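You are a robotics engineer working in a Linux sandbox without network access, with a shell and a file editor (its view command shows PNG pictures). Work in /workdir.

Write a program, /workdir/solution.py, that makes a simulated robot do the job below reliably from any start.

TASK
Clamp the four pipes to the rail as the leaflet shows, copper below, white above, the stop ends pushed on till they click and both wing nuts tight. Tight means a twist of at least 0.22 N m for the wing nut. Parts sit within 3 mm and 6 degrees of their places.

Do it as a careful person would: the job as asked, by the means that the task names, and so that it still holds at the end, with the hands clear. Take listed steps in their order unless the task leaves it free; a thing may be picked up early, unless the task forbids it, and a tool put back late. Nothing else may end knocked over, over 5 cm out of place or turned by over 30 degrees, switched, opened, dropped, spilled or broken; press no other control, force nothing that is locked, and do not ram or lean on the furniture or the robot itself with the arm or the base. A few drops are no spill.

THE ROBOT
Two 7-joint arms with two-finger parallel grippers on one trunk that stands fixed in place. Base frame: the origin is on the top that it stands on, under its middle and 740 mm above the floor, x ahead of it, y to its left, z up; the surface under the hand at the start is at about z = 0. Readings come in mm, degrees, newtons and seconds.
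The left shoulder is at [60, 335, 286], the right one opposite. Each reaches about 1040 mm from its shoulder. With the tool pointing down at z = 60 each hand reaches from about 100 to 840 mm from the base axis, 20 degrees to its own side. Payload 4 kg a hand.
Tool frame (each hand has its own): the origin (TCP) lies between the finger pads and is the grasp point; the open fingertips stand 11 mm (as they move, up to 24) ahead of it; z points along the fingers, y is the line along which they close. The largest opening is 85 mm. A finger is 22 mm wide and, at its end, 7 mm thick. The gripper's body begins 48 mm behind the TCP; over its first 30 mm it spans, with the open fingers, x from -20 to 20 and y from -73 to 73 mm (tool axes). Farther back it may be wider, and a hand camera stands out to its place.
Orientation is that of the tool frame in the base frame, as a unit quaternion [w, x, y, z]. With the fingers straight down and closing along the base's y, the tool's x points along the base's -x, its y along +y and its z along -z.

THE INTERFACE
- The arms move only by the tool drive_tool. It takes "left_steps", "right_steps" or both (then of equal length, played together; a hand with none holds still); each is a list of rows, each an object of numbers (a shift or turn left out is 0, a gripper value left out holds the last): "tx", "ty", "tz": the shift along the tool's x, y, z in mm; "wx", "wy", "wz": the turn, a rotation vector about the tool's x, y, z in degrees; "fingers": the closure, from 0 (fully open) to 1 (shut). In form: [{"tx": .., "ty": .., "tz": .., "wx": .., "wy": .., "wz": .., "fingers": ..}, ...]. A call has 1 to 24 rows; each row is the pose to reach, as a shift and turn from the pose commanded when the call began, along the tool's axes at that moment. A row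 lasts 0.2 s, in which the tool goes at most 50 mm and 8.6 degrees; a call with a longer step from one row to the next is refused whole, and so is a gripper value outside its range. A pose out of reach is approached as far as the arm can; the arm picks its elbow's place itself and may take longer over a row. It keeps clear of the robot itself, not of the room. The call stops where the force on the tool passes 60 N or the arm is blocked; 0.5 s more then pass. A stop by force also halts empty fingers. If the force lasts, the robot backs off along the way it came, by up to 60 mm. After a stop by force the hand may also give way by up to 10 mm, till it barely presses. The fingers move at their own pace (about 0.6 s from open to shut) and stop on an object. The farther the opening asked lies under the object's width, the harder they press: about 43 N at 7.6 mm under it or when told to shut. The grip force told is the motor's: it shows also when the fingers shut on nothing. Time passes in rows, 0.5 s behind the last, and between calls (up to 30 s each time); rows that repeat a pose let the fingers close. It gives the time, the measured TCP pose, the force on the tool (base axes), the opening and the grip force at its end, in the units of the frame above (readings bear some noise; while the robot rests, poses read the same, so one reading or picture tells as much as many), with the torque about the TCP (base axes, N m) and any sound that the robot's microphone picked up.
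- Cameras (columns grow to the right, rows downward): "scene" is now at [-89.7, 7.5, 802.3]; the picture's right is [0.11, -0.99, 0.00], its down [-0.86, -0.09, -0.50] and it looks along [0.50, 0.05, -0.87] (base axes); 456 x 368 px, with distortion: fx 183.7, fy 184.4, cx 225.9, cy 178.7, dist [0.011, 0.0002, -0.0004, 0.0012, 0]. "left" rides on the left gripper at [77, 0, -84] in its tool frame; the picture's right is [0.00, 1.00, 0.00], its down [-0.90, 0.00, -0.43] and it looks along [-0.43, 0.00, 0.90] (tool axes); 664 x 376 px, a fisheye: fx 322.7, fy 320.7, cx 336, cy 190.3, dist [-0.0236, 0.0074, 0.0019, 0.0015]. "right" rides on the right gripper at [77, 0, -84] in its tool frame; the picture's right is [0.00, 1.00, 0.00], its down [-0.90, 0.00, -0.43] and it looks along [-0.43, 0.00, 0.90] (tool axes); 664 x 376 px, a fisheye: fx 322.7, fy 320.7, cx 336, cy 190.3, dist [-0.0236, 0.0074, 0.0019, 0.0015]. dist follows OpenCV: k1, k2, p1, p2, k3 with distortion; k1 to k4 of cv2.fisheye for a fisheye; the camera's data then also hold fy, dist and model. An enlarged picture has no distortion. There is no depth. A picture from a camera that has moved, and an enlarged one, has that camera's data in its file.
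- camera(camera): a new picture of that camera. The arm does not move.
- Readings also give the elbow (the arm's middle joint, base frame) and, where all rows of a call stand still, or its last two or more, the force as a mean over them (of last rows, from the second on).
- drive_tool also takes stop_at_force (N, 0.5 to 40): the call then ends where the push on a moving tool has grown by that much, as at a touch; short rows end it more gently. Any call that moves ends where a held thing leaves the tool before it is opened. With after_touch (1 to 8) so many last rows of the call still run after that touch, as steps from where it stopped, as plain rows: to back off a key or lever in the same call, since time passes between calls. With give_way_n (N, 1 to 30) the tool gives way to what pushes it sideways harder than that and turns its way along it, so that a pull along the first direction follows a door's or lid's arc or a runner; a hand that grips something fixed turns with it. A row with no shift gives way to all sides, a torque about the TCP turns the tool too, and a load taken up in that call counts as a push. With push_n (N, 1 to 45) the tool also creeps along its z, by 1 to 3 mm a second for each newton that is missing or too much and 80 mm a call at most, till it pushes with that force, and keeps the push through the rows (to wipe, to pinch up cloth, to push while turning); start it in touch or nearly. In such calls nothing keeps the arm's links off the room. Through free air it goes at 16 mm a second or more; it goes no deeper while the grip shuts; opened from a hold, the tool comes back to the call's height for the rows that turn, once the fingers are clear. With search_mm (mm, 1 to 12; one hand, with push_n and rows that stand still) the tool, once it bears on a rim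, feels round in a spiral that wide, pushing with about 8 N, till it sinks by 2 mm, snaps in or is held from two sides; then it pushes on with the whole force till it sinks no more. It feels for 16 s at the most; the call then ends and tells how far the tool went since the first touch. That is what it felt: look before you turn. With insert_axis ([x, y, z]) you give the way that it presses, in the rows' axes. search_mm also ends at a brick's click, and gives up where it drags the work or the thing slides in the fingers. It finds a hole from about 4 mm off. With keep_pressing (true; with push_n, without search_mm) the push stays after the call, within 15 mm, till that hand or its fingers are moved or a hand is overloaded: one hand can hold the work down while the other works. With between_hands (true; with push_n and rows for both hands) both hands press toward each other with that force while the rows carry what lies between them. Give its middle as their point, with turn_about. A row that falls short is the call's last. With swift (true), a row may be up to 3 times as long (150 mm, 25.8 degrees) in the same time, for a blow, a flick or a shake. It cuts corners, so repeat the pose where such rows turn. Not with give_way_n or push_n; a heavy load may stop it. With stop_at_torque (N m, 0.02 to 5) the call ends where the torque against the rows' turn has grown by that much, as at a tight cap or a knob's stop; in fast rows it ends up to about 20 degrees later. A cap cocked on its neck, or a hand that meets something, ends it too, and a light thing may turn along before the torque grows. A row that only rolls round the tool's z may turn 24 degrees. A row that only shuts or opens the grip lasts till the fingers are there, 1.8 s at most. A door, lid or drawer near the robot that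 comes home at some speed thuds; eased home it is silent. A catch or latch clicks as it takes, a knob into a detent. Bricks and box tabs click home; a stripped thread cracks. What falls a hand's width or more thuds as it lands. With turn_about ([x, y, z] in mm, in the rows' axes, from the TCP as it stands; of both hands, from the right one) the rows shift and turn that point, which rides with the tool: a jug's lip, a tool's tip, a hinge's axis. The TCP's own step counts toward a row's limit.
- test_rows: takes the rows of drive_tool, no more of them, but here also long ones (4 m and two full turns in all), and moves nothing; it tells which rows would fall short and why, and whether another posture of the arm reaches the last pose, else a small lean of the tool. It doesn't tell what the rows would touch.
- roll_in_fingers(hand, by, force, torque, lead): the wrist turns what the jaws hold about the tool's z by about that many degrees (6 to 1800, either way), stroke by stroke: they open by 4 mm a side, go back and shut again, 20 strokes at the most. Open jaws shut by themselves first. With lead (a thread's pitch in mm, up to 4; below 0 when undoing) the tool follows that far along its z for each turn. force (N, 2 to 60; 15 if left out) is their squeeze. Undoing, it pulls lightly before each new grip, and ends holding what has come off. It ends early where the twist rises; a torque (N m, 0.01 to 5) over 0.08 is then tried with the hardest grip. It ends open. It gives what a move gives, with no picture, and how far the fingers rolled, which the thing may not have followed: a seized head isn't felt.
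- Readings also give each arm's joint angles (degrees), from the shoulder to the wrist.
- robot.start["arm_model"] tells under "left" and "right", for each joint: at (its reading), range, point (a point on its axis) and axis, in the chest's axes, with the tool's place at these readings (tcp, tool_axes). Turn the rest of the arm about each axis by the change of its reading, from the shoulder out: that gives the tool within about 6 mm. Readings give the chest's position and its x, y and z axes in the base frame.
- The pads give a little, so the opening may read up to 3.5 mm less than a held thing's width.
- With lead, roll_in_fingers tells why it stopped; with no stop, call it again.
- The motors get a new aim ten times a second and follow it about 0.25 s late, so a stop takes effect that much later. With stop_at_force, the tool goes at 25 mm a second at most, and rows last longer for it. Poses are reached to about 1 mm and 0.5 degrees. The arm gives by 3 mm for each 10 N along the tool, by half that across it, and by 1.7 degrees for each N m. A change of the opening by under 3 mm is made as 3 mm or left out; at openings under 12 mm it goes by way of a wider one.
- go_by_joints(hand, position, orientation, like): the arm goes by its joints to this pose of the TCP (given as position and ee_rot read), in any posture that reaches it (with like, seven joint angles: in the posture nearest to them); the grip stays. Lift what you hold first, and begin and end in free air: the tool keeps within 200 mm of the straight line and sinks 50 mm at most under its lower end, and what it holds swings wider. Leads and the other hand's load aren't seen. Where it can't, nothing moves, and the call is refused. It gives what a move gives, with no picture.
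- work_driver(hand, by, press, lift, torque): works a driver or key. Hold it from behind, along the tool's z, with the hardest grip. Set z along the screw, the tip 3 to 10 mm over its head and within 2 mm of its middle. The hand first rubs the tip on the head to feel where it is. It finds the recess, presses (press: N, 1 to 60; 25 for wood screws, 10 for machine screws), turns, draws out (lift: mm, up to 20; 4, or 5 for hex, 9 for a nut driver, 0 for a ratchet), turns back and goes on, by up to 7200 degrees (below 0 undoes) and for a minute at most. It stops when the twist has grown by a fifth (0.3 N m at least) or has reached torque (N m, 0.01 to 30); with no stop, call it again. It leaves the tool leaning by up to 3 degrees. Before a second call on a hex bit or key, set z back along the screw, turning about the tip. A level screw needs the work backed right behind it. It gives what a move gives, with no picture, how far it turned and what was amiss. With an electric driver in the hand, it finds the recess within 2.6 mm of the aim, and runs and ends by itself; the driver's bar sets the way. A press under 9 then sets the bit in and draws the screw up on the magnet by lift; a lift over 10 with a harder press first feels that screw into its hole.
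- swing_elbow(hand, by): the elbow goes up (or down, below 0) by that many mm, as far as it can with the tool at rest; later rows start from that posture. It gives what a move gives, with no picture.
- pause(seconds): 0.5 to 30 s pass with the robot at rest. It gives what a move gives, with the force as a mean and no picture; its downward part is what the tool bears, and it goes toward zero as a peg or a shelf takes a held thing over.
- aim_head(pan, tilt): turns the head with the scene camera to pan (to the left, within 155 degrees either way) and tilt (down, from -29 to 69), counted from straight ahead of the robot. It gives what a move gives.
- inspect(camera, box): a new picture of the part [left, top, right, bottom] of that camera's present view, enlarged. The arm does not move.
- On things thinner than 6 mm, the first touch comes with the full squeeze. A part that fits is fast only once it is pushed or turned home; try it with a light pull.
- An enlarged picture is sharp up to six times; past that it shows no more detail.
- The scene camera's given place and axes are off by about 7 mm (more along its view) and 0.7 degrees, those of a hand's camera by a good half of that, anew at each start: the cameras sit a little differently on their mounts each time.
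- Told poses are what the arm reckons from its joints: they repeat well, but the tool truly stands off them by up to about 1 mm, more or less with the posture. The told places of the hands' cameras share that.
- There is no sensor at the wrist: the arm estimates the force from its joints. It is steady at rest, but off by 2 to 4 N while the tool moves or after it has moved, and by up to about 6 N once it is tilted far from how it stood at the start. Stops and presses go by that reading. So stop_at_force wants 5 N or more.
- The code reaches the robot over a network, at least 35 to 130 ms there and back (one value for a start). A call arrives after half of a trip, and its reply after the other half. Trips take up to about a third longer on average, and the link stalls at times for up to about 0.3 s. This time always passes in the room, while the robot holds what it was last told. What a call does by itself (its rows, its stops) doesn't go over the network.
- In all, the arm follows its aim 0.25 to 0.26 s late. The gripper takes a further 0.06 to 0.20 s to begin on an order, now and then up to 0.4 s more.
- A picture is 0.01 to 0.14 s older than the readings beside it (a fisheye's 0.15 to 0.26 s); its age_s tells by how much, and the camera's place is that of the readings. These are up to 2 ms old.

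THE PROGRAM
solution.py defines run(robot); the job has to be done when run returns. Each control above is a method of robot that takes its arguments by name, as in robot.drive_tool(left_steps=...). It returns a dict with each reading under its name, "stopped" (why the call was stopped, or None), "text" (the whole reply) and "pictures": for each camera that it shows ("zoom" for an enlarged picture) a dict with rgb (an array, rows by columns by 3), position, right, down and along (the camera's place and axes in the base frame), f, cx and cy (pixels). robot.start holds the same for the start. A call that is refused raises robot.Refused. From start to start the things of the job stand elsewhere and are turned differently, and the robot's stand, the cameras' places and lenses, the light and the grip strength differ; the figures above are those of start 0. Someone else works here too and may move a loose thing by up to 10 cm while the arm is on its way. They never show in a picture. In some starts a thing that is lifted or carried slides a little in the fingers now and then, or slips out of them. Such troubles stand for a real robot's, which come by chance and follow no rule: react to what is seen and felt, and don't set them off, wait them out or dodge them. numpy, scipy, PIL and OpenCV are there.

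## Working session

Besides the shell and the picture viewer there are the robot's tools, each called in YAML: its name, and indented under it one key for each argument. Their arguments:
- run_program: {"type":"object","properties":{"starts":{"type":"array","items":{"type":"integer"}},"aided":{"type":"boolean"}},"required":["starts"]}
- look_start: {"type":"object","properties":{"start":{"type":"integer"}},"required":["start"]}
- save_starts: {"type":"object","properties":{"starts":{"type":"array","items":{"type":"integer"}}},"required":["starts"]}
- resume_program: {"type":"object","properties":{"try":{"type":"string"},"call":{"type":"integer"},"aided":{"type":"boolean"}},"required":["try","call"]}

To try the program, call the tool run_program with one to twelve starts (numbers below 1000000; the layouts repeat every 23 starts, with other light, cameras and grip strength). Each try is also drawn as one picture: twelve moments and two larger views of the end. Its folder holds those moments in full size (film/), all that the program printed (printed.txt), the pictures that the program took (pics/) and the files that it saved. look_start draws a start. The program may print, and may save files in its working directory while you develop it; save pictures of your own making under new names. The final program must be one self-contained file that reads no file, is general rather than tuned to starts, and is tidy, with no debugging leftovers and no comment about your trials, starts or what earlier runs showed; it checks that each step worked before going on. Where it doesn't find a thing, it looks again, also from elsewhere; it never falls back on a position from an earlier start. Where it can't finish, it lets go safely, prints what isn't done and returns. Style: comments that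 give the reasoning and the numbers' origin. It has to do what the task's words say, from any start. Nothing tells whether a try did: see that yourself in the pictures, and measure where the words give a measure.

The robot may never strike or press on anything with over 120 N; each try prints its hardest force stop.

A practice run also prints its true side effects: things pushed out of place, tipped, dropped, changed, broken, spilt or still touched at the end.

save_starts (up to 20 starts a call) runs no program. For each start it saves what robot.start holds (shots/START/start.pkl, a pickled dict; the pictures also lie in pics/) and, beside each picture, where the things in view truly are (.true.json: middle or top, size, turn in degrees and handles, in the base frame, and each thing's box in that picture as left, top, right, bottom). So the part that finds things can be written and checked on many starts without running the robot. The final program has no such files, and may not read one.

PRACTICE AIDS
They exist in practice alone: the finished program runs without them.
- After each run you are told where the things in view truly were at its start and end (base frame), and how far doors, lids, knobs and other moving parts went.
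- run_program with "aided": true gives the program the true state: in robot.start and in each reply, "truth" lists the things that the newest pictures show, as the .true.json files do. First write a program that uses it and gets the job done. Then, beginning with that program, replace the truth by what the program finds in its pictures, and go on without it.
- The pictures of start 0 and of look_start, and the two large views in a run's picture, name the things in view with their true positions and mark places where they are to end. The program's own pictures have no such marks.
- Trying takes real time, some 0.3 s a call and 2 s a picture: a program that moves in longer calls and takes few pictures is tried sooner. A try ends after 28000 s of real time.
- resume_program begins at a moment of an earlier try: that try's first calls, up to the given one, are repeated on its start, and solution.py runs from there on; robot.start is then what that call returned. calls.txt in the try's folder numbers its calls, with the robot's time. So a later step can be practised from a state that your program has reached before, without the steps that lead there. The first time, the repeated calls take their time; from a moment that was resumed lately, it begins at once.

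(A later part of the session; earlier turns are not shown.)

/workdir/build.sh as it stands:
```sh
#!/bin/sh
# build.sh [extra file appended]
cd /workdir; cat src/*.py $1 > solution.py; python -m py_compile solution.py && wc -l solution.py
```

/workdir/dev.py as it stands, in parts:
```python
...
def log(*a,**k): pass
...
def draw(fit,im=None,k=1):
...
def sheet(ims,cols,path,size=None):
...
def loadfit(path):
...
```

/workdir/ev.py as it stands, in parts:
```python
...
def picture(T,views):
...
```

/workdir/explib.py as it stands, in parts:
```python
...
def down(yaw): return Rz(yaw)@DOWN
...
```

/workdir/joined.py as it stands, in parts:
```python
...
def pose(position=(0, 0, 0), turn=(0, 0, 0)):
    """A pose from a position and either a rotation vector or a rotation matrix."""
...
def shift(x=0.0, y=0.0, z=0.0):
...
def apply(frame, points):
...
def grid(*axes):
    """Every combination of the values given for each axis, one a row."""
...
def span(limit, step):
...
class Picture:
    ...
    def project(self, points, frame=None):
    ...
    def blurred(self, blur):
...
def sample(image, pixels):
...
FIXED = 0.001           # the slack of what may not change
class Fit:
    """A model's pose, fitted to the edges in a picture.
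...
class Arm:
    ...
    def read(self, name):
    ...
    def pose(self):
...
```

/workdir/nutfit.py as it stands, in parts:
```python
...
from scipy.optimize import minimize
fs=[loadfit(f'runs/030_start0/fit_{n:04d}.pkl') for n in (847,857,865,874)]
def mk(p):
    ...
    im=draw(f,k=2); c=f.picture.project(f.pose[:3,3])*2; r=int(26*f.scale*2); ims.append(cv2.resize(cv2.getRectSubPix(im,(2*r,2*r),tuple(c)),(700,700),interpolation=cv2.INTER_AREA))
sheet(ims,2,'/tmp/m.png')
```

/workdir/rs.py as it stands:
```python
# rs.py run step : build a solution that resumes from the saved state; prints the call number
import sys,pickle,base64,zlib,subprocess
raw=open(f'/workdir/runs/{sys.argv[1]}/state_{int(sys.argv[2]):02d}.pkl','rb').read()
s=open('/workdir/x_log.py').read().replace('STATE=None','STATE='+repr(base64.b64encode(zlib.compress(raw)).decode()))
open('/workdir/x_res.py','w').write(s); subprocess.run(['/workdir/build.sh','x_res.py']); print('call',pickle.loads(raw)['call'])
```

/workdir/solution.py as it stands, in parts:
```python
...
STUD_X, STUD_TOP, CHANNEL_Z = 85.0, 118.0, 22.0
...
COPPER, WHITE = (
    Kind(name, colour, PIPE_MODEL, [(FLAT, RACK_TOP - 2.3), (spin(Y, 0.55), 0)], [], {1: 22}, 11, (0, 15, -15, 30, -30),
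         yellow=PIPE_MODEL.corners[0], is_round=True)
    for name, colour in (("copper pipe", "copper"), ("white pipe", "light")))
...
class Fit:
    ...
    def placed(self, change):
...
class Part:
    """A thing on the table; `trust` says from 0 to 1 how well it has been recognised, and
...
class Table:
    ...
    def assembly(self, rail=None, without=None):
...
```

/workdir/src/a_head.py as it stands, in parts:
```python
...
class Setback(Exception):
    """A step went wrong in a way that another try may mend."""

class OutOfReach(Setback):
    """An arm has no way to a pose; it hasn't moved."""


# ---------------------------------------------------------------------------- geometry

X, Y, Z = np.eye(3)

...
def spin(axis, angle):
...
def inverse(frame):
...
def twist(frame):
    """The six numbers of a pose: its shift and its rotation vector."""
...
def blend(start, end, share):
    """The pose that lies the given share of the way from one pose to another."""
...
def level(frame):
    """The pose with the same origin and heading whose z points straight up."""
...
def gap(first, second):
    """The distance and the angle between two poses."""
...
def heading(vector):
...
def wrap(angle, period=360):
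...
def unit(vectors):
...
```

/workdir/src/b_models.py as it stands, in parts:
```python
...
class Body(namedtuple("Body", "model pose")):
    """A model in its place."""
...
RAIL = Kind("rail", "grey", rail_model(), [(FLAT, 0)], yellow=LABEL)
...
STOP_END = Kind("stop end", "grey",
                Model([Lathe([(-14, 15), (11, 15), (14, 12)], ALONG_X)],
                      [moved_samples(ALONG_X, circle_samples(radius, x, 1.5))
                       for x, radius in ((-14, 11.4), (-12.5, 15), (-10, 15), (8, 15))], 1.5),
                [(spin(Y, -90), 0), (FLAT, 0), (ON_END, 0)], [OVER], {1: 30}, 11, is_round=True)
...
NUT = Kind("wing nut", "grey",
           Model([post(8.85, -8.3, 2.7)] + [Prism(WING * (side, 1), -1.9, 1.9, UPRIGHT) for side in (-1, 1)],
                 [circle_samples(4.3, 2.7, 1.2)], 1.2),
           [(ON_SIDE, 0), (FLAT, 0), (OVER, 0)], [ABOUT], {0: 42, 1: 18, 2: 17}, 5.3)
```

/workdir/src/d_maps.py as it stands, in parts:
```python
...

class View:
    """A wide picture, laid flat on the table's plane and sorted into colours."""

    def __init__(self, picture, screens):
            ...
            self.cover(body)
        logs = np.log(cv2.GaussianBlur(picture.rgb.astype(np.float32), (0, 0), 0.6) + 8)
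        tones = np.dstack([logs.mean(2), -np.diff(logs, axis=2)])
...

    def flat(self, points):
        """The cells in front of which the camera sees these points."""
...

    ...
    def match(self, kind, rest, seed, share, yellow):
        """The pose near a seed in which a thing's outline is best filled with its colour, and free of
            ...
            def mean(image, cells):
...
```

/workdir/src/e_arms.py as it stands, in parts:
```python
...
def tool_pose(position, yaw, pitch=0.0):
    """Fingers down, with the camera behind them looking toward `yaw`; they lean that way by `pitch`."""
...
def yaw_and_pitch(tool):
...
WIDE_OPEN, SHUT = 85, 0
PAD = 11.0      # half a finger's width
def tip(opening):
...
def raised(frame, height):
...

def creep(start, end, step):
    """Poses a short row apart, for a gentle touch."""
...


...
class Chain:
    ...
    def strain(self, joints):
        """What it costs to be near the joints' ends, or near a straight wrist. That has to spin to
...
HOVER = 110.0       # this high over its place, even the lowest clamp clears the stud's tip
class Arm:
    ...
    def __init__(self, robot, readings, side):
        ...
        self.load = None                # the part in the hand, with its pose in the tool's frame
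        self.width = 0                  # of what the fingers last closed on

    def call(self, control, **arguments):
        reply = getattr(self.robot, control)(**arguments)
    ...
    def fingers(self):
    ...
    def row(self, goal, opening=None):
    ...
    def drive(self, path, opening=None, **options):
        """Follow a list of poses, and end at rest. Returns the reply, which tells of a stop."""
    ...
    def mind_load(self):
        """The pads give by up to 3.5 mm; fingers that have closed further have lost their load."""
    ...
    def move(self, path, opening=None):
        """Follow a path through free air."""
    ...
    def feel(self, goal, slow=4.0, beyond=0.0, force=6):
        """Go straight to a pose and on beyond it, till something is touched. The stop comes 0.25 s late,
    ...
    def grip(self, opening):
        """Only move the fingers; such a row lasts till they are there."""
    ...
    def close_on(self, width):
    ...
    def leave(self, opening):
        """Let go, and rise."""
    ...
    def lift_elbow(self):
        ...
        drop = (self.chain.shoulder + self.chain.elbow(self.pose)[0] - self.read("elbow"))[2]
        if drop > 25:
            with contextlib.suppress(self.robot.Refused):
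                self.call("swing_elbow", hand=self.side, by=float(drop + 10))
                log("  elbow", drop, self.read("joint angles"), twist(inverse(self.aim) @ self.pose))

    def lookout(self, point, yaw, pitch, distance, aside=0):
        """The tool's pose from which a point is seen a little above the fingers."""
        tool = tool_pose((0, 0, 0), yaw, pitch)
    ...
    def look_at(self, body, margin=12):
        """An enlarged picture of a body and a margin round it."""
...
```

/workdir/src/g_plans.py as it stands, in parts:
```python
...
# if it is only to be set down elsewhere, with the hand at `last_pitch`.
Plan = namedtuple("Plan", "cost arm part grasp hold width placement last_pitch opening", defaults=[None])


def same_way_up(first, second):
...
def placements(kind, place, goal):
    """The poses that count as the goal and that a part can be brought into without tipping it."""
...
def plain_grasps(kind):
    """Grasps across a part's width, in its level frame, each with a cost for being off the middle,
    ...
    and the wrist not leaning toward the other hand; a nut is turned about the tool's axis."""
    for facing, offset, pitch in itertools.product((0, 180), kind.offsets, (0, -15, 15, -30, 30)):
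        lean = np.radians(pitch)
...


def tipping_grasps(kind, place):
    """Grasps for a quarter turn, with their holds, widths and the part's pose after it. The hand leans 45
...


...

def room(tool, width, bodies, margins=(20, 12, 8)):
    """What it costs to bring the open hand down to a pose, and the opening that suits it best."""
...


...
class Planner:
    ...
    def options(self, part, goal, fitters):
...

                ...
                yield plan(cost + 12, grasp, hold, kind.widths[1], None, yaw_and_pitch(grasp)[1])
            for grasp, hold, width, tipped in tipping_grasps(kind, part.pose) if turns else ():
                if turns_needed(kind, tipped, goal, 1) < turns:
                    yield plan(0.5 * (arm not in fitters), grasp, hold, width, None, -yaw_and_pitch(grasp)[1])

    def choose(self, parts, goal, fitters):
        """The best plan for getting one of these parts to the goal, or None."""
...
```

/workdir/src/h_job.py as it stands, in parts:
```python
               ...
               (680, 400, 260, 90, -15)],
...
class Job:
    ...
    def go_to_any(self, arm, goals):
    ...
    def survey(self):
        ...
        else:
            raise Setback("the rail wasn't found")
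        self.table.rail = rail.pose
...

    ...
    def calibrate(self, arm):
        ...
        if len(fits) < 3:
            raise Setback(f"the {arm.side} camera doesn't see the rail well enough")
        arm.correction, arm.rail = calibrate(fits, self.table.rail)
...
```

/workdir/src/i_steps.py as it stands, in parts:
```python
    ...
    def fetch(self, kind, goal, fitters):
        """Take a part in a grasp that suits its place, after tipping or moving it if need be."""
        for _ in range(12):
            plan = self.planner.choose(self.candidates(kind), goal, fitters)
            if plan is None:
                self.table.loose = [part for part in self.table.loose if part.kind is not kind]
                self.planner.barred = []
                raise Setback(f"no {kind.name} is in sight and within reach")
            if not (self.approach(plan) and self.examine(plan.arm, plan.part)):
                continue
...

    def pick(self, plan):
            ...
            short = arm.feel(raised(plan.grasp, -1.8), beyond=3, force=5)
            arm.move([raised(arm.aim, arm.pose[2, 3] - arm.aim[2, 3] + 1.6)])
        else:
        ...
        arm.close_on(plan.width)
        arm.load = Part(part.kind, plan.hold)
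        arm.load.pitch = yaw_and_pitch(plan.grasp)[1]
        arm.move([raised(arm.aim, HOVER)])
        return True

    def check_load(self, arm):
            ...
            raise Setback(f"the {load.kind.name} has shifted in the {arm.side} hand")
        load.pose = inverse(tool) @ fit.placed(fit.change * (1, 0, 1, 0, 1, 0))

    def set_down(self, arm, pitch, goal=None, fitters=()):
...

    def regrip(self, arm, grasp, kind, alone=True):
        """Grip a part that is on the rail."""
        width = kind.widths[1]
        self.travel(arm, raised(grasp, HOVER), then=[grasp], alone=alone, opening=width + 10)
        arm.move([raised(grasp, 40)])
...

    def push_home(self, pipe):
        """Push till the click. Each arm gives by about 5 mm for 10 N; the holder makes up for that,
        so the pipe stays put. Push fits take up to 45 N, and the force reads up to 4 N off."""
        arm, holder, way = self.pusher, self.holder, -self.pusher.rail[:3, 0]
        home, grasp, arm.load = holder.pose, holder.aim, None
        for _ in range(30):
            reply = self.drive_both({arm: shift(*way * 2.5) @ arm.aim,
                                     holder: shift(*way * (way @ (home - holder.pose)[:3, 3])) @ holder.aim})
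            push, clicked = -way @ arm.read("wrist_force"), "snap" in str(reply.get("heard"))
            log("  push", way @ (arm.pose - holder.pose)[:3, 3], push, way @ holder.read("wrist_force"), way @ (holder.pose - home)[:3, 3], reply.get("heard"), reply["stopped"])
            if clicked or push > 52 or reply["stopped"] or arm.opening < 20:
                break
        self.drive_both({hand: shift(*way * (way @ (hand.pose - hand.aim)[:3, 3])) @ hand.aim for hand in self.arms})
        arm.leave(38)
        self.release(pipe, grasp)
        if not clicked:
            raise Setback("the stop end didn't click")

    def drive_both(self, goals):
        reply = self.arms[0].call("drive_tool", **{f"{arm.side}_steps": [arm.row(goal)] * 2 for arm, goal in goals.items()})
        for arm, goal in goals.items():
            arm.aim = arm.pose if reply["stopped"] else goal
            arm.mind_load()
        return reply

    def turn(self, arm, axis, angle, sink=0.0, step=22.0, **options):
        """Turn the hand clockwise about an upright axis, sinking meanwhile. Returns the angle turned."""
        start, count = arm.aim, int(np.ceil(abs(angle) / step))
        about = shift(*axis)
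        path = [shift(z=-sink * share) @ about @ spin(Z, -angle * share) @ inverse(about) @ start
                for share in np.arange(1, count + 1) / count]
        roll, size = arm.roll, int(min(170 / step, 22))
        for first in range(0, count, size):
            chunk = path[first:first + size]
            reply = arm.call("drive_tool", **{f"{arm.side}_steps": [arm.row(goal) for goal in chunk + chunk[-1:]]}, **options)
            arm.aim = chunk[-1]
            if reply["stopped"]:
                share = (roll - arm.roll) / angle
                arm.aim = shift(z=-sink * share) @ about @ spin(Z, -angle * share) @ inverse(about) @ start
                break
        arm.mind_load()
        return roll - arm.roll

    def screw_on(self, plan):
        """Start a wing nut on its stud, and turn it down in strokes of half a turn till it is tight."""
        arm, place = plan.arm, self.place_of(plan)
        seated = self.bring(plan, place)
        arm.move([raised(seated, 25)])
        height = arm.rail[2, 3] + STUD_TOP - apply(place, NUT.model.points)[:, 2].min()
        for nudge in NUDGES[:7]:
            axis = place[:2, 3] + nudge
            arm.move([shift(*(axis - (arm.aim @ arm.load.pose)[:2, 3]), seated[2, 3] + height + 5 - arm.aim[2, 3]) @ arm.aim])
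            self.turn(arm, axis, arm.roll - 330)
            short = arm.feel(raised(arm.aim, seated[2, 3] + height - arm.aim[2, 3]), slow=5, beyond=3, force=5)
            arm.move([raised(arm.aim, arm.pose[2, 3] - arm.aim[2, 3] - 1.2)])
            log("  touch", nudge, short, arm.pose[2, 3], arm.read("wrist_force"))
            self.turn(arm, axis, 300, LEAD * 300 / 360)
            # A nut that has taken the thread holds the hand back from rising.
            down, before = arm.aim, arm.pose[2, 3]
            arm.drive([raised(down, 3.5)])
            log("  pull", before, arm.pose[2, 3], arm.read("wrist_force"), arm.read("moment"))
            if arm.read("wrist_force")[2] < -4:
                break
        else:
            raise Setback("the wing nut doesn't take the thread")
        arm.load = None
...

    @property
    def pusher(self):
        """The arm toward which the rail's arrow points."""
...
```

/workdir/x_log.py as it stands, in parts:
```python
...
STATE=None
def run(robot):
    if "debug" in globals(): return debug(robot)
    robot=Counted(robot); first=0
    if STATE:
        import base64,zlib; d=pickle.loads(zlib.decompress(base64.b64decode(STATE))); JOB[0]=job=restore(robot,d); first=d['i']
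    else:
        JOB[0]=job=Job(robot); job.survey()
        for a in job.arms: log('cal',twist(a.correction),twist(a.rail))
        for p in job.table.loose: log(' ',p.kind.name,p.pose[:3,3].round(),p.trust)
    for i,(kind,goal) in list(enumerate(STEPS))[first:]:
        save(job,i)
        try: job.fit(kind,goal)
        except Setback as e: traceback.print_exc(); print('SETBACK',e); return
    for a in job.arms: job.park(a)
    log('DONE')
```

```bash
cd /workdir
python - <<'E'
s=open('src/d_maps.py').read()
old=s[s.index("        logs = np.log(cv2.GaussianBlur(picture.rgb"):s.index("    def flat(self, points):")]
s=s.replace(old,"        self.colours = sort_colours(picture, pixels)\n\n")
s=s.replace('''class View:
''','''def sort_colours(picture, pixels):
    """For each colour, which of an array of places in the picture show it."""
    logs = np.log(picture.blurred(0.6) + 8)
    shades = np.dstack([logs.mean(2), -np.diff(logs, axis=2)])
    # The wood's own colour takes out the cast of the light and the camera. Against it, grey lies
    # at -0.19 in log red over green and at -0.38 in log green over blue.
    woody = cv2.inRange(shades, (4.2, 0.1, 0.25), (6, 0.45, 0.8)) > 0
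    wood = np.median(shades[woody], axis=0) if woody.any() else np.float32([4.9, 0.21, 0.39])
    light, red, warm = sample(shades - wood, pixels).transpose(2, 0, 1)
    green = (red < -0.25) & (red - warm / 2 < -0.18)
    grey = (0.19 * red + 0.38 * warm < -0.09) & ~green
    return {"wood": (np.abs(red) < 0.12) & (warm > -0.15) & (warm < 0.25) & (light > -0.9), "green": green,
            "grey": grey & (light > -1.3), "dark": (grey | (light < -1.6)) & ~green & (light < -0.2),
            "light": grey & (light > -0.45), "copper": red > 0.25, "yellow": (warm > 0.3) & (np.abs(red) < 0.25)}


class View:
''')
open('src/d_maps.py','w').write(s)
E
cat > revtest.py <<'E'
from dev import *
import re
def reviews(run):
    out=[];step=None
    for l in open(f'runs/{run}/printed.txt'):
        if l.startswith('SAVED'): step=int(l.split()[1])
        m=re.match(r'\[(\d+) \d+s\] review (.*?) ([\d.]+) \[',l)
        if m and m[2]==STEPS[step][0].name and os.path.exists(f'runs/{run}/fit_{int(m[1]):04d}.pkl'): out.append((step,int(m[1])))
    return out
def meas(pic,rail,k):
    kind,goal=STEPS[k]; place=rail@goal
    screens=[Body(RAIL.model,rail)]+[Body(a.model,rail@g) for a,g in STEPS[:k]]
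    if kind is NUT: slack, trials = [0.7, 0.7, 4, FIXED, FIXED, 90], grid([0], [0], (0, 4, 8), [0], [0], span(90, 5))
    elif kind.is_round: slack, trials = [15, 1, FIXED, FIXED, FIXED, 0.3], grid(span(30, 1), [0], [0], [0], [0], [0])
    else: slack, trials = [1, 1, 0.3, .3, .3, 3], grid([0], [0], [0], [0], [0], span(12, 2))
    f=Fit(pic,kind.model,place,pose(place[:3,3],rail[:3,:3]),slack,screens,trials)
    px=pic.project(apply(f.pose,kind.model.core)); c=sort_colours(pic,px[None])
    return f'{kind.name:17s} {f.support:.2f} col {np.any([c[n] for n in kind.colours],axis=0).mean():.2f} {f.change}',f
for run in sys.argv[1:]:
  for step,n in reviews(run):
    a=loadfit(f'runs/{run}/fit_{n:04d}.pkl'); pic=a[0]
    rail=pose(a[2][:3,3]*(1,1,0),a[3][:3,:3]); kind,goal=STEPS[step]
    if kind is STOP_END: goal=shift(0,*goal[1:3,3])
    rail=rail@shift(-goal[0,3],-goal[1,3])
    print(run,step,n,meas(pic,rail,step)[0],' || next absent:',meas(pic,rail,step+1)[0][:32])
E
python revtest.py 029_start0 030_start0
```

```text
030_start0 9 345 white pipe        0.82 col 1.00 [-0.29 -0.79 -0.   -0.   -0.   -0.18]  || next absent: stop end          0.17 col 0.93 
030_start0 10 428 stop end          0.77 col 0.95 [ 4.28 -0.51 -0.   -0.   -0.   -0.51]  || next absent: stop end          0.23 col 0.95 
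030_start0 10 465 stop end          0.81 col 0.97 [ 0.91 -0.64 -0.    0.    0.   -0.32]  || next absent: stop end          0.24 col 0.91 
030_start0 11 530 stop end          0.85 col 1.00 [ 0.99 -0.3  -0.   -0.    0.    0.29]  || next absent: green clamp half  0.24 col 0.00 
030_start0 12 550 green clamp half  0.89 col 0.95 [-0.45  0.53 -0.54 -0.25  0.24 -0.13]  || next absent: green clamp half  0.17 col 0.00 
030_start0 13 570 green clamp half  0.88 col 0.99 [ 0.48 -0.37 -0.35 -0.29  0.29 -0.75]  || next absent: cover             0.44 col 0.06 
030_start0 14 591 cover             0.65 col 1.00 [-0.92  0.36 -0.39 -0.27 -0.25 -0.27]  || next absent: cover             0.39 col 0.09 
030_start0 14 706 cover             0.66 col 1.00 [-0.99  0.12 -0.26 -0.09 -0.23  0.06]  || next absent: cover             0.42 col 0.09 
030_start0 14 820 cover             0.67 col 1.00 [-0.82 -0.19 -0.33 -0.16 -0.22  0.23]  || next absent: cover             0.39 col 0.09 
030_start0 15 841 cover             0.75 col 0.99 [ 0.61  0.6  -0.43 -0.5   0.19 -0.16]  || next absent: wing nut          0.12 col 0.84 
030_start0 16 893 wing nut          0.26 col 0.86 [ -0.5   -0.07  -0.45   0.    -0.   -75.83]  || next absent: wing nut          0.15 col 0.96 
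030_start0 16 978 wing nut          0.72 col 0.94 [ -0.52   0.34   5.71  -0.    -0.   -62.92]  || next absent: wing nut          0.14 col 1.00 
030_start0 16 1063 wing nut          0.73 col 0.97 [ -0.47   0.28   5.1   -0.    -0.   -62.92]  || next absent: wing nut          0.16 col 0.99 
030_start0 16 1146 wing nut          0.73 col 0.96 [ -0.3    0.44   6.04  -0.    -0.   -62.97]  || next absent: wing nut          0.13 col 1.00 
030_start0 16 1234 wing nut          0.75 col 0.95 [ -0.37   0.14   5.04  -0.    -0.   -62.88]  || next absent: wing nut          0.15 col 1.00 
030_start0 16 1330 wing nut          0.43 col 0.94 [ -0.49  -0.05   4.68   0.     0.   -51.59]  || next absent: wing nut          0.17 col 0.95 
```

```bash
cd /workdir; cat > t.py <<'E'
from dev import *
ims=[]
for n in (893,978,1330):
    a=loadfit(f'runs/030_start0/fit_{n:04d}.pkl'); a[2]=shift(z=-2.7)@a[2]; a[3]=shift(z=-2.7)@a[3]
    for tr,sl in ((a[6],a[4]),(grid(span(1,1),span(1,1),np.arange(0,9,1.5),[0],[0],span(90,5)),[1,1,5,1,1,200])):
        a[6],a[4]=tr,sl
        f=Fit(*a); print(n,f.support,f.change,f.scale)
        im=draw(f,k=4); c=f.picture.project(f.pose[:3,3])*4; r=int(35*f.scale*4); ims.append(cv2.resize(cv2.getRectSubPix(im,(2*r,2*r),tuple(c)),(450,450)))
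sheet(ims[0::2]+ims[1::2],3,'/tmp/m.png')
E
python t.py
```

```text
893 0.27036554 [ -0.49  -0.03  -0.16   0.    -0.   -75.75] 2.1765103363217406
893 0.5332327 [ -0.77  -0.43   4.97   0.16  -1.42 -54.35] 2.1765103363217406
978 0.7197964 [ -0.52   0.34   6.15  -0.    -0.   -62.93] 2.211413829200711
978 0.7290794 [ -0.59   0.43   5.99  -0.61  -0.68 -62.45] 2.211413829200711
1330 0.4861086 [ -0.23   0.01   6.31  -0.     0.   -54.66] 2.243064546957396
1330 0.47545168 [ -0.74   0.07   5.34   0.93   0.79 -51.46] 2.243064546957396
```

View /tmp/m.png

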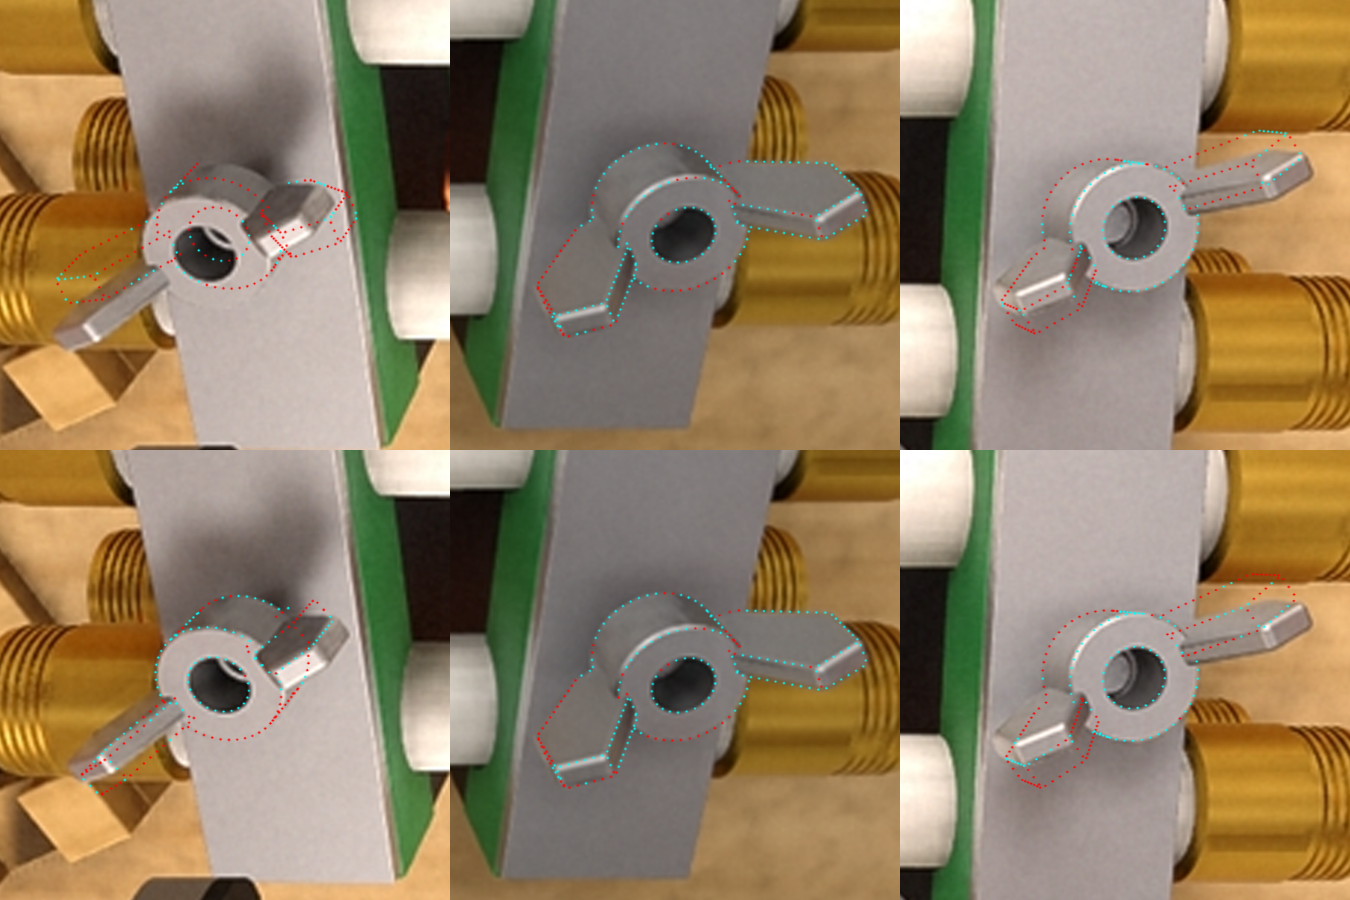

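```bash
cd /workdir; python - <<'E'
s=open('src/g_plans.py').read()
old=s[s.index("def tipping_grasps(kind, place):"):s.index("def room(tool")]
new='''def loose_grasps(kind, place, pitches):
    """Grasps of a part that lies the wrong way up, with their holds, widths and the part's pose afterward.
    For a quarter turn, the hand leans 45 degrees one way to take the part and the other way to leave it,
    so the face that the fingers point to comes to lie below. At other pitches the part is only moved.
    The pads' corners stay 1.3 mm inside that face and the present bottom."""
    stands_round = kind.is_round and abs(place[2, 0]) > 0.7
    for roll, (axis, width), facing, pitch in itertools.product(
            range(0, 180 if stands_round else 1, 30), kind.widths.items(), (-90, 90), pitches):
        part, way = place @ spin(X, roll), np.sign(pitch)
        frame = pose(part[:3, 3], Z * (heading(part[:3, axis]) + facing))
        after = frame @ spin(Y, 2 * pitch) @ inverse(frame) @ part if pitch in TIPPING else part
        if abs(part[2, axis]) < 0.3 and any(placements(kind, after, rest) for rest in kind.rests):
            x, _, z = apply(inverse(frame) @ part, kind.model.points).T
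            inset = PAD * np.sin(np.radians(abs(pitch))) + 1.3
            fingertips = (way * min((way * x).max() - inset, abs(pitch) / 6.5), 0, max(z.min() + inset, -7))
            grasp = frame @ tool_pose(fingertips, 0, pitch) @ shift(z=-tip(width))
            yield grasp, inverse(grasp) @ part, width, after


def turns_needed(kind, place, goal, most=2):
    if placements(kind, place, goal):
        return 0
    later = [turns_needed(kind, after, goal, most - 1) for *_, after in loose_grasps(kind, place, TIPPING) if most]
    return 1 + min(later, default=np.inf)


'''
s=s.replace(old,new)
s=s.replace('''last_pitch opening", defaults=[None])
''','''last_pitch opening", defaults=[None])
TIPPING, CARRYING = (-45, 45), (0, -15, 15, -30, 30)    # pitches of the hand
''')
s=s.replace("kind.offsets, (0, -15, 15, -30, 30))","kind.offsets, CARRYING)")
s=s.replace('''            for grasp, hold, width, tipped in tipping_grasps(kind, part.pose) if turns else ():
                if turns_needed(kind, tipped, goal, 1) < turns:
                    yield plan(0.5 * (arm not in fitters), grasp, hold, width, None, -yaw_and_pitch(grasp)[1])
''','''            for grasp, hold, width, after in loose_grasps(kind, part.pose, TIPPING) if turns else ():
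                if turns_needed(kind, after, goal, 1) < turns:
                    yield plan(0.5 * (arm not in fitters), grasp, hold, width, None, -yaw_and_pitch(grasp)[1])
            for grasp, hold, width, _ in loose_grasps(kind, part.pose, CARRYING) if turns else ():
                pitch = yaw_and_pitch(grasp)[1]
                yield plan(12 + abs(pitch) / 15, grasp, hold, width, None, pitch)
''')
open('src/g_plans.py','w').write(s)

s=open('src/a_head.py').read()
s=s.replace('''class OutOfReach(Setback):
    """An arm has no way to a pose; it hasn't moved."""
''','''class OutOfReach(Setback):
    """An arm has no way to a pose; it hasn't moved."""


class Hopeless(Exception):
    """A step can't be done."""
''')
open('src/a_head.py','w').write(s)

s=open('src/e_arms.py').read()
s=s.replace('''        self.width = 0                  # of what the fingers last closed on
''','''        self.width = 0                  # of what the fingers last closed on
        self.pitch = 0                  # of the hand when it took up its load
''')
s=s.replace('''        if drop > 25:
            with contextlib.suppress(self.robot.Refused):
                self.call("swing_elbow", hand=self.side, by=float(drop + 10))
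                log("  elbow", drop, self.read("joint angles"), twist(inverse(self.aim) @ self.pose))
''','''        if drop > 25:
            self.swing_elbow(drop + 10)

    def swing_elbow(self, rise):
        with contextlib.suppress(self.robot.Refused):
            self.call("swing_elbow", hand=self.side, by=float(rise))
''')
open('src/e_arms.py','w').write(s)

s=open('src/h_job.py').read()
s=s.replace('raise Setback("the rail wasn\'t found")','raise Hopeless("the rail wasn\'t found")').replace('raise Setback(f"the {arm.side} camera doesn','raise Hopeless(f"the {arm.side} camera doesn')
open('src/h_job.py','w').write(s)

s=open('src/i_steps.py').read()
s=s.replace('''        for _ in range(12):
            plan = self.planner.choose(self.candidates(kind), goal, fitters)
            if plan is None:
                self.table.loose = [part for part in self.table.loose if part.kind is not kind]
                self.planner.barred = []
                raise Setback(f"no {kind.name} is in sight and within reach")
''','''        misses = 0
        for _ in range(14):
            plan = self.planner.choose(self.candidates(kind), goal, fitters)
            if plan is None:
                misses += 1
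                if misses == 3:
                    raise Hopeless(f"no {kind.name} is in sight and within reach")
                self.table.loose = [part for part in self.table.loose if part.kind is not kind]
                self.planner.barred = []
                continue
''')
s=s.replace('''        arm.load = Part(part.kind, plan.hold)
        arm.load.pitch = yaw_and_pitch(plan.grasp)[1]
''','''        arm.load, arm.pitch = Part(part.kind, plan.hold), yaw_and_pitch(plan.grasp)[1]
''')
s=s.replace("arm.load.pitch","arm.pitch")
s=s.replace('''        load.pose = inverse(tool) @ fit.placed(fit.change * (1, 0, 1, 0, 1, 0))
''','''        change, sight = fit.change * (1, 0, 1, 0, 1, 0), unit((load.pose - arm.mount)[:3, 3] * (1, 0, 1))
        # Only its size tells how far the part is from the camera, and that is good to about 2 percent.
        if abs(change[:3] @ sight) < 2.5:
            change[:3] -= sight * (change[:3] @ sight)
        load.pose = inverse(tool) @ fit.placed(change)
''')
old=s[s.index("    def push_home(self, pipe):"):s.index("    def turn(self, arm")]
s=s.replace(old,'''    def push_home(self, pipe):
        """Push till the click; push fits take up to 45 N. The arms give by about 5 mm and a degree
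        for 10 N, so each step also makes up for what they have given."""
        arm, holder, way = self.pusher, self.holder, -self.pusher.rail[:3, 0]
        # A wrist joint bears 9 N m, or 30 N at the fingers. With the elbow aside, two of them share the load.
        arm.swing_elbow(-70)
        goals, grasp, arm.load = {hand: hand.pose for hand in self.arms}, holder.aim, None
        for _ in range(24):
            goals[arm] = shift(*way * (way @ (arm.pose - goals[arm])[:3, 3] + 4)) @ goals[arm]
            reply = self.drive_both({hand: blend(hand.pose, goal, 0.75) @ inverse(hand.pose) @ hand.aim
                                     for hand, goal in goals.items()})
            push, clicked = -way @ arm.read("wrist_force"), "snap" in str(reply.get("heard"))
            log("  push", way @ (arm.pose - holder.pose)[:3, 3], push, way @ holder.read("wrist_force"), twist(inverse(goals[arm]) @ arm.pose), twist(inverse(goals[holder]) @ holder.pose), reply.get("heard"), reply["stopped"])
            if clicked or push > 50 or reply["stopped"] or arm.opening < 20:
                break
        self.drive_both({hand: hand.pose for hand in self.arms})
        arm.leave(38)
        self.release(pipe, grasp)
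        if not clicked:
            raise Setback("the stop end didn't click")

    def drive_both(self, goals):
        reply = self.arms[0].call("drive_tool", **{f"{arm.side}_steps": [arm.row(goal)] * 2 for arm, goal in goals.items()})
        for arm, goal in goals.items():
            arm.aim = arm.pose if reply["stopped"] else goal
        return reply

''')
old=s[s.index("    def turn(self, arm"):s.index("    @property\n    def pusher")]
s=s.replace(old,'''    def turn(self, arm, axis, angle, sink=0.0, step=22.0, **options):
        """Turn the hand clockwise about an upright axis, sinking meanwhile. Returns the angle turned."""
        turned, about = 0.0, shift(*axis)
        for size in np.diff(np.linspace(0, angle, int(abs(angle) / min(170, 22 * step)) + 2)):
            def after(part):
                return shift(z=-sink * part / angle) @ about @ spin(Z, -part) @ inverse(about) @ arm.aim

            rows = [arm.row(after(part)) for part in np.linspace(0, size, int(abs(size) / step) + 2)[1:]]
            reply = arm.call("drive_tool", **{f"{arm.side}_steps": rows + rows[-1:]}, **options)
            size -= wrap(heading(arm.pose[:3, 0]) - heading(after(size)[:3, 0])) if reply["stopped"] else 0
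            arm.aim, turned = after(size), turned + size
            if reply["stopped"]:
                break
        arm.mind_load()
        return turned

    def screw_on(self, plan):
        """Start a wing nut on its stud, and then turn it down."""
        arm, place = plan.arm, self.place_of(plan)
        seated = self.bring(plan, place)[2, 3]
        # The height of the hand at which the nut meets the stud's tip.
        meeting = seated + arm.rail[2, 3] + STUD_TOP - apply(place, NUT.model.points)[:, 2].min()
        for nudge in NUDGES[:7]:
            axis = place[:2, 3] + nudge
            arm.move([shift(*(axis - (arm.aim @ arm.load.pose)[:2, 3])) @ at_height(arm.aim, meeting + 8)])
            self.turn(arm, axis, arm.roll - 330)
            short = arm.feel(at_height(arm.aim, meeting), slow=5, beyond=4, force=5)
            arm.drive([at_height(arm.aim, arm.pose[2, 3] - 1.2)])
            log("  touch", nudge, short, arm.pose[2, 3], arm.read("wrist_force"))
            self.turn(arm, axis, 300, LEAD * 300 / 360)
            # A nut that has taken the thread holds the hand back from rising.
            height = arm.pose[2, 3]
            arm.drive([at_height(arm.aim, height + 3)])
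            log("  pull", height, arm.pose[2, 3], arm.read("wrist_force"), arm.read("moment"))
            if arm.pose[2, 3] < height + 1.3:
                arm.load = None
                arm.drive([at_height(arm.aim, height)])
                return self.tighten(arm, axis, seated)
        raise Setback("the wing nut doesn't take the thread")

    def tighten(self, arm, axis, seated):
        """Turn a nut in strokes of half a turn till it is tight; the hand is then at the height `seated`."""
        for _ in range(24):
            # Open to 56 mm, the fingers pass the wings, which span 42.
            arm.grip(56)
            self.turn(arm, axis, -180 * int((345 - arm.roll) / 180))
            arm.close_on(NUT.widths[1])
            left = arm.aim[2, 3] - seated
            turned = self.turn(arm, axis, 180, np.clip(left, 0, LEAD / 2), 9 if left < 2 * LEAD else 22, stop_at_torque=0.5)
            log("  stroke", turned, arm.roll, arm.pose[2, 3] - seated, arm.opening, arm.read("wrist_force"), arm.read("moment"))
            while turned < 177:
                if arm.read("moment")[2] > TIGHT:
                    return arm.leave(56)
                turned += self.turn(arm, axis, min(4, 180 - turned))
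                log("    ", turned, arm.read("moment"))
        raise Setback("the wing nut doesn't get tight")

    # ---- checking and mending

    def review(self, kind, goal):
        """See how a part sits on the rail, measured in one picture with the rail itself, and add it to the
        fitted parts if it is there. From above, heights are hard to see; they are felt as a part is put on."""
        arm = self.nearest
        self.go_to_any(arm, [arm.lookout(apply(arm.rail, (0, 0, 40)), heading(arm.rail[:3, 0]) + turn, pitch, 300)
                             for turn in (-90, 90) for pitch in (0, -15)])
        picture = arm.look_at(Body(RAIL.model, arm.rail), 60)
        rail = Fit(picture, RAIL.model, arm.rail, arm.rail, [1.5, 1.5, 0.5, FIXED, FIXED, 0.3],
                   self.table.assembly(arm.rail)[1:] + [arm.fingers, Body(kind.model, arm.rail @ goal)]).pose

        def measure(part):
            places, screens = [rail @ part.pose], self.table.assembly(rail, part) + [arm.fingers]
            if part.kind is NUT:    # it may stand at any height and turn of its thread
                places = [places[0] @ spin(Z, yaw) for yaw in range(0, 180, 15)]
                slack, trials = [0.7, 0.7, 6, FIXED, FIXED, 10], grid([0], [0], range(0, 9, 2), [0], [0], span(6, 3))
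            elif part.kind.is_round:
                slack, trials = [15, 1, FIXED, FIXED, FIXED, 0.3], grid(span(30, 1), [0], [0], [0], [0], [0])
            else:
                slack, trials = [1, 1, 0.3, 0.3, 0.3, 10], grid([0], [0], [0], [0], [0], span(20, 2))
            fit = max((Fit(picture, part.kind.model, place, pose(place[:3, 3], rail[:3, :3]), slack, screens, trials)
                       for place in places), key=lambda fit: fit.support)
            # The part below may have much the same outline, but not the same colour.
            colours = sort_colours(picture, picture.project(apply(fit.pose, part.kind.model.core))[None])
            log("review", part.kind.name, fit.support, colours[part.kind.colours[0]].mean(), fit.change, fit=fit)
            if fit.support < 0.4 or colours[part.kind.colours[0]].mean() < 0.4:
                return False
            seen = inverse(rail) @ fit.pose
            part.pose = shift(seen[0, 3] - part.pose[0, 3]) @ part.pose if part.kind.is_round else seen
            return True

        part = Part(kind, goal)
        if measure(part):
            self.table.fitted.append(part)
        if kind is STOP_END:
            measure(self.pipe_for(goal))
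        return part if part in self.table.fitted else None

    def in_place(self, part, goal):
        """Within half of what the task allows. A bare pipe is centred anyway after its stop end is on."""
        if part.kind.is_round:
            return abs(self.pipe_for(goal).pose[0, 3]) < (1.5 if part.kind is STOP_END else 5)
        return part.kind is NUT or gap(part.pose, goal)[1] < 3

    def straighten(self, part, goal):
        """Slide a pipe to the middle. A clamp or a cover turns on its stud as the fingers close on it."""
        if part.kind.is_round:
            self.hold(self.pipe_for(goal), alone=True)
            return self.release(self.pipe_for(goal), self.holder.aim)
        self.table.fitted.remove(part)
        arm = self.nearest
        self.regrip(arm, self.grasp_on_rail(arm, part.kind, goal), part.kind, margin=20)
        arm.leave(part.kind.widths[1] + 10)

    def grasp_on_rail(self, arm, kind, place):
        grasps = [(cost, raised(level(arm.rail @ place) @ relative, 1)) for cost, relative, suits in plain_grasps(kind) if suits]
        return min(grasps, key=lambda pair: pair[0] + self.planner.strain(arm, pair[1])
                   + room(pair[1], kind.widths[1], self.table.assembly(arm.rail), (12,))[0])[1]

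    def fasten(self, part, goal):
        """Go on with a nut or a stop end that is on, but not yet fast."""
        self.table.fitted.remove(part)
        arm = self.nearest if part.kind is NUT else self.pusher
        grasp = self.grasp_on_rail(arm, part.kind, part.pose)
        if part.kind is NUT:
            self.regrip(arm, grasp, NUT)
            self.tighten(arm, (arm.rail @ goal)[:2, 3], grasp[2, 3] + goal[2, 3] - part.pose[2, 3])
        else:
            self.travel(arm, raised(grasp, HOVER), then=[grasp], opening=38)
            self.hold(self.pipe_for(goal), alone=False)
            self.regrip(arm, grasp, STOP_END, alone=False)
            self.push_home(self.pipe_for(goal))

    def let_go(self):
        """After a setback, free the hands and lift them; a load is set down on the table."""
        for arm in sorted(self.arms, key=lambda arm: arm.load is not None):
            with contextlib.suppress(Setback):
                if not arm.load:
                    arm.grip(min(max(arm.opening, arm.width) + 10, WIDE_OPEN))
                arm.move([raised(arm.aim, np.clip(HOVER + 90 - arm.aim[2, 3], 0, HOVER + 20))])
                if arm.load:
                    self.set_down(arm, arm.pitch)

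    def fit(self, kind, goal):
        """Carry out one step, and go on trying till it is seen to be done."""
        part, fast = None, False
        for _ in range(7):
            try:
                if part is None:
                    fast = kind not in (STOP_END, NUT)
                    plan = self.fetch(kind, goal, [self.pusher] if kind is STOP_END else self.arms)
                    {STOP_END: self.push_on, NUT: self.screw_on, COPPER: self.lay, WHITE: self.lay}.get(kind, self.thread)(plan)
                elif fast:
                    self.straighten(part, goal)
                else:
                    self.fasten(part, goal)
                fast = True
            except Setback as setback:
                print(f"Setback: {setback}.")
                log("SETBACK", setback)
                arm = min(self.arms, key=lambda arm: arm.aim[2, 3])
                spot = arm.aim[:3, 3]
                self.let_go()
                self.look_about(arm, spot)
            self.table.fitted = [other for other in self.table.fitted if other is not part]
            part = self.review(kind, goal)
            if part is None:
                self.search([FIRST_LOOKS] + MORE_LOOKS, [kind])
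            elif fast and self.in_place(part, goal):
                return
        raise Hopeless(f"the {kind.name} couldn't be fitted")

    @property
    def nearest(self):
        return min(self.arms, key=lambda arm: gap(arm.aim, self.table.rail)[0])

''')
s=s.replace('''    def regrip(self, arm, grasp, kind, alone=True):''','''    def regrip(self, arm, grasp, kind, alone=True, margin=10):''').replace("alone=alone, opening=width + 10)","alone=alone, opening=width + margin)")
s=s.rstrip('\n')+'''


def run(robot):
    job, done = Job(robot), 0
    try:
        job.survey()
        for kind, goal in STEPS:
            job.fit(kind, goal)
            done += 1
    except (Setback, Hopeless, robot.Refused) as reason:
        print(f"Giving up: {reason}. Not fitted: {', '.join(kind.name for kind, _ in STEPS[done:])}.")
        job.let_go()
    for arm in job.arms:
        with contextlib.suppress(Setback):
            job.park(arm)
'''
open('src/i_steps.py','w').write(s)
s=open('src/e_arms.py').read()
s=s.replace('''def creep(start''','''def at_height(frame, height):
    return raised(frame, height - frame[2, 3])


def creep(start''')
open('src/e_arms.py','w').write(s)
s=open('src/i_steps.py').read()
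s=s.replace("arm.move([raised(arm.aim, arm.pose[2, 3] - arm.aim[2, 3] + 1.6)])","arm.move([at_height(arm.aim, arm.pose[2, 3] + 1.6)])")
open('src/i_steps.py','w').write(s)
s=open('x_log.py').read()
s=s.replace("except Setback as e: traceback","except (Setback,Hopeless) as e: traceback")
open('x_log.py','w').write(s)
E
python rs.py 030_start0 16; grep -n "tipping_grasps" src/*.py; python -m pyflakes solution.py 2>&1 | head
```

```text
1987 solution.py
call 841
python3.13: No module named pyflakes
```

```bash
cd /workdir; python - <<'E'
s=open('src/i_steps.py').read()
s=s.replace('''angle, sink=0.0, step=22.0, **options):
        """Turn the hand clockwise about an upright axis, sinking meanwhile. Returns the angle turned."""''','''angle, lead=0.0, step=22.0, **options):
        """Turn the hand clockwise about an upright axis, following a thread. Returns the angle turned."""''')
s=s.replace("shift(z=-sink * part / angle)","shift(z=-lead * part / 360)").replace("self.turn(arm, axis, 300, LEAD * 300 / 360)","self.turn(arm, axis, 300, LEAD)")
old=s[s.index("        for _ in range(24):\n            # Open to 56"):s.index('        raise Setback("the wing nut doesn\'t get tight")')]
s=s.replace(old,'''        while arm.aim[2, 3] > seated - 2:
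            if arm.roll < 168:
                arm.grip(56)    # the wings span 42 mm
                self.turn(arm, axis, -180)
                arm.close_on(NUT.widths[1])
            stroke, near = min(arm.roll - 12, 180), arm.aim[2, 3] < seated + 2
            stroke -= self.turn(arm, axis, stroke, LEAD, 9 if near else 22, stop_at_torque=0.5)
            log("  stroke", stroke, arm.roll, arm.pose[2, 3] - seated, arm.aim[2, 3] - seated, arm.opening, arm.read("wrist_force"), arm.read("moment"))
            while stroke > 1:
                if arm.read("moment")[2] > TIGHT:
                    return arm.leave(56)
                stroke -= self.turn(arm, axis, min(4, stroke), LEAD)
                log("    ", stroke, arm.read("moment"))
''')
open('src/i_steps.py','w').write(s)
E
python rs.py 030_start0 16
```

```text
1987 solution.py
call 841
```

resume_program:
  try: "030_start0"
  call: 841

```text
start 0: the program ran to its end; ended at 1786 s after 242 calls; force stops 0; side effects: none; picture: runs/032_start0/film.png
truly, at the start (base frame, mm): green clamp half middle [205.0, 333.0, 10.0], turned 32.0 degrees; black middle clamp middle [217.0, -49.0, 22.0], turned 135.0 degrees; green clamp half middle [130.0, 1.0, 10.0], turned 160.0 degrees; clamp cover plate middle [318.0, 222.0, 16.0], turned 112.0 degrees; green clamp half middle [233.0, 76.0, 10.0], turned 139.0 degrees; black middle clamp middle [279.0, -191.0, 22.0], turned 153.0 degrees; green clamp half middle [107.0, 99.0, 10.0], turned 121.0 degrees; clamp cover plate middle [293.0, 285.0, 16.0], turned 112.0 degrees; copper pipe length middle [592.0, -220.0, 25.0], turned 161.0 degrees; copper pipe length middle [649.0, -239.0, 25.0], turned 161.0 degrees; white pipe length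 middle [706.0, -259.0, 25.0], turned 161.0 degrees; white pipe length middle [762.0, -278.0, 25.0], turned 161.0 degrees; wing nut middle [456.0, 177.0, 9.0], turned 128.0 degrees; wing nut middle [532.0, -48.0, 9.0], turned 58.0 degrees; pipe stop end middle [437.0, 79.0, 14.0], turned -179.0 degrees; pipe stop end middle [542.0, 88.0, 14.0], turned 120.0 degrees
truly, at the end (base frame, mm): green clamp half middle [357.0, -17.0, 32.0], turned 135.0 degrees; black middle clamp middle [357.0, -17.0, 64.0], turned 135.0 degrees; green clamp half middle [357.0, -17.0, 96.0], turned 134.0 degrees; clamp cover plate middle [478.0, -138.0, 108.0], turned 135.0 degrees; green clamp half middle [477.0, -138.0, 32.0], turned 135.0 degrees; black middle clamp middle [478.0, -138.0, 64.0], turned 135.0 degrees; green clamp half middle [477.0, -138.0, 96.0], turned 135.0 degrees; clamp cover plate middle [357.0, -18.0, 108.0], turned -45.0 degrees; copper pipe length middle [436.0, -61.0, 42.0], turned 45.0 degrees; copper pipe length middle [400.0, -96.0, 42.0], turned 45.0 degrees; white pipe length middle [435.0, -60.0, 86.0], turned 45.0 degrees; white pipe length middle [399.0, -95.0, 86.0], turned 45.0 degrees; wing nut middle [477.0, -138.0, 121.0], turned -47.0 degrees; wing nut middle [357.0, -18.0, 121.0], turned -116.0 degrees; pipe stop end middle [343.0, 33.0, 42.0], turned -135.0 degrees; pipe stop end middle [307.0, -2.0, 42.0], turned 44.0 degrees
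stroke 0.0 24.7 1.55 0.9 17 [-3.8  2.   1. ] [-0.08 -0.09  0.14]
[948 1546s]   stroke 111.6 125.4 1.95 0.68 17 [1.6 1.  2.3] [-0.21  0.13  0.22]
[949 1547s]      107.6 [-0.34 -0.09  0.65]
[955 1555s] review wing nut 0.62 0.85 [-0.16  0.23  0.07  0.    0.   -1.76]
SAVED 17 call 955 cpu 7 wall 872
[960 1564s] examine wing nut 0.91 [-2.19  0.   -2.72  0.   -1.52 -0.  ]
[960 1564s] pick right wing nut 19.27 [532.41 -43.97  27.65] [-122.23   15.  ] 37 False
[964 1573s]   short -0.45 [ 2.2  1.2 -0.1]
[966 1575s] set down 4.7 [510.   105.     8.82] [-180.   15.]
[969 1582s] in hand wing nut 0.76 [ 2.3   0.2  -3.41 -0.    1.51  0.  ] 18
[972 1589s]   short 2.5 [1.7 0.3 0.1]
[977 1596s] examine wing nut 0.85 [ 0.2  -0.   -0.09  0.   -4.83  0.  ]
[977 1596s] pick right wing nut 6.74 [508.8   88.56  24.89] [-94.83 -45.  ] 62 False
[981 1602s]   short -0.19 [ 1.3  0.2 -0.1]
[983 1605s] set down 2.49 [510.  105.    8.3] [-30.  45.]
[986 1613s] in hand wing nut 0.76 [-2.74 -0.56  3.02  0.    4.73 -0.  ] 41
[988 1618s]   short 0.88 [ 2.4 -0.3  0.4]
[994 1626s] examine wing nut 0.93 [ -0.65   3.56   0.     0.    -0.   158.48]
[994 1626s] pick right wing nut 2.34 [506.59 106.22  27.18] [-141.52    0.  ] 38 True
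[998 1634s]   short 0.12 [ 1.8  0.7 -0.3]
[1003 1638s] in hand wing nut 0.93 [ 0.86 -0.27  0.24  0.   -0.84  0.  ] 18
[1007 1646s]   touch [0. 0.] -0.85 144.6 [1.8 0.7 1.2]
[1010 1652s]   pull 143.5 143.5 [ 0.9  2.2 -9.4] [-0.17 -0.06  0.19]
[1016 1662s]   stroke 0.0 93.3 5.35 5.49 18 [ 2.4 -4.6 -0.4] [-0.29  0.21  0.06]
[1022 1673s]   stroke 0.0 96.6 4.35 4.88 18 [ 0.8 -1.1 -1.3] [ 0.    0.19 -0.05]
[1028 1683s]   stroke 0.0 98.6 4.35 4.27 18 [-1.5 -2.1 -1.3] [-0.17  0.36  0.04]
[1034 1693s]   stroke 0.0 99.6 3.05 3.64 18 [ 2.  -2.9  0.1] [-0.22  0.25  0.09]
[1040 1703s]   stroke 0.0 100.1 2.55 3.02 18 [-1.6 -2.4 -0.6] [-0.15  0.41 -0.19]
[1046 1714s]   stroke 0.0 100.2 2.25 2.4 18 [-3.1 -1.9 -0.5] [-0.02  0.32  0.04]
[1052 1724s]   stroke 0.0 100.4 1.55 1.77 18 [-2.5 -2.1 -0.1] [-0.11  0.34  0.08]
[1058 1737s]   stroke 0.0 43.7 0.25 1.15 18 [-1.1 -0.3 -1.2] [-0.1   0.39  0.06]
[1063 1750s]   stroke 0.0 34.1 0.15 0.57 18 [-1.5  2.1 -0.2] [-0.08  0.06  0.07]
[1069 1763s]   stroke 0.0 27.8 -0.65 -0.03 18 [-1.3  3.2 -1.1] [-0.46  0.05  0.08]
[1074 1774s]   stroke 94.16 111.7 -1.05 -0.32 17 [ 0.2  2.2 -0.2] [-0.28  0.18  0.16]
[1075 1774s]      90.16 [-0.12  0.18  0.63]
[1081 1782s] review wing nut 0.73 1.0 [  0.44  -0.2    0.48  -0.     0.   -10.47]
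[1083 1786s] DONE
```

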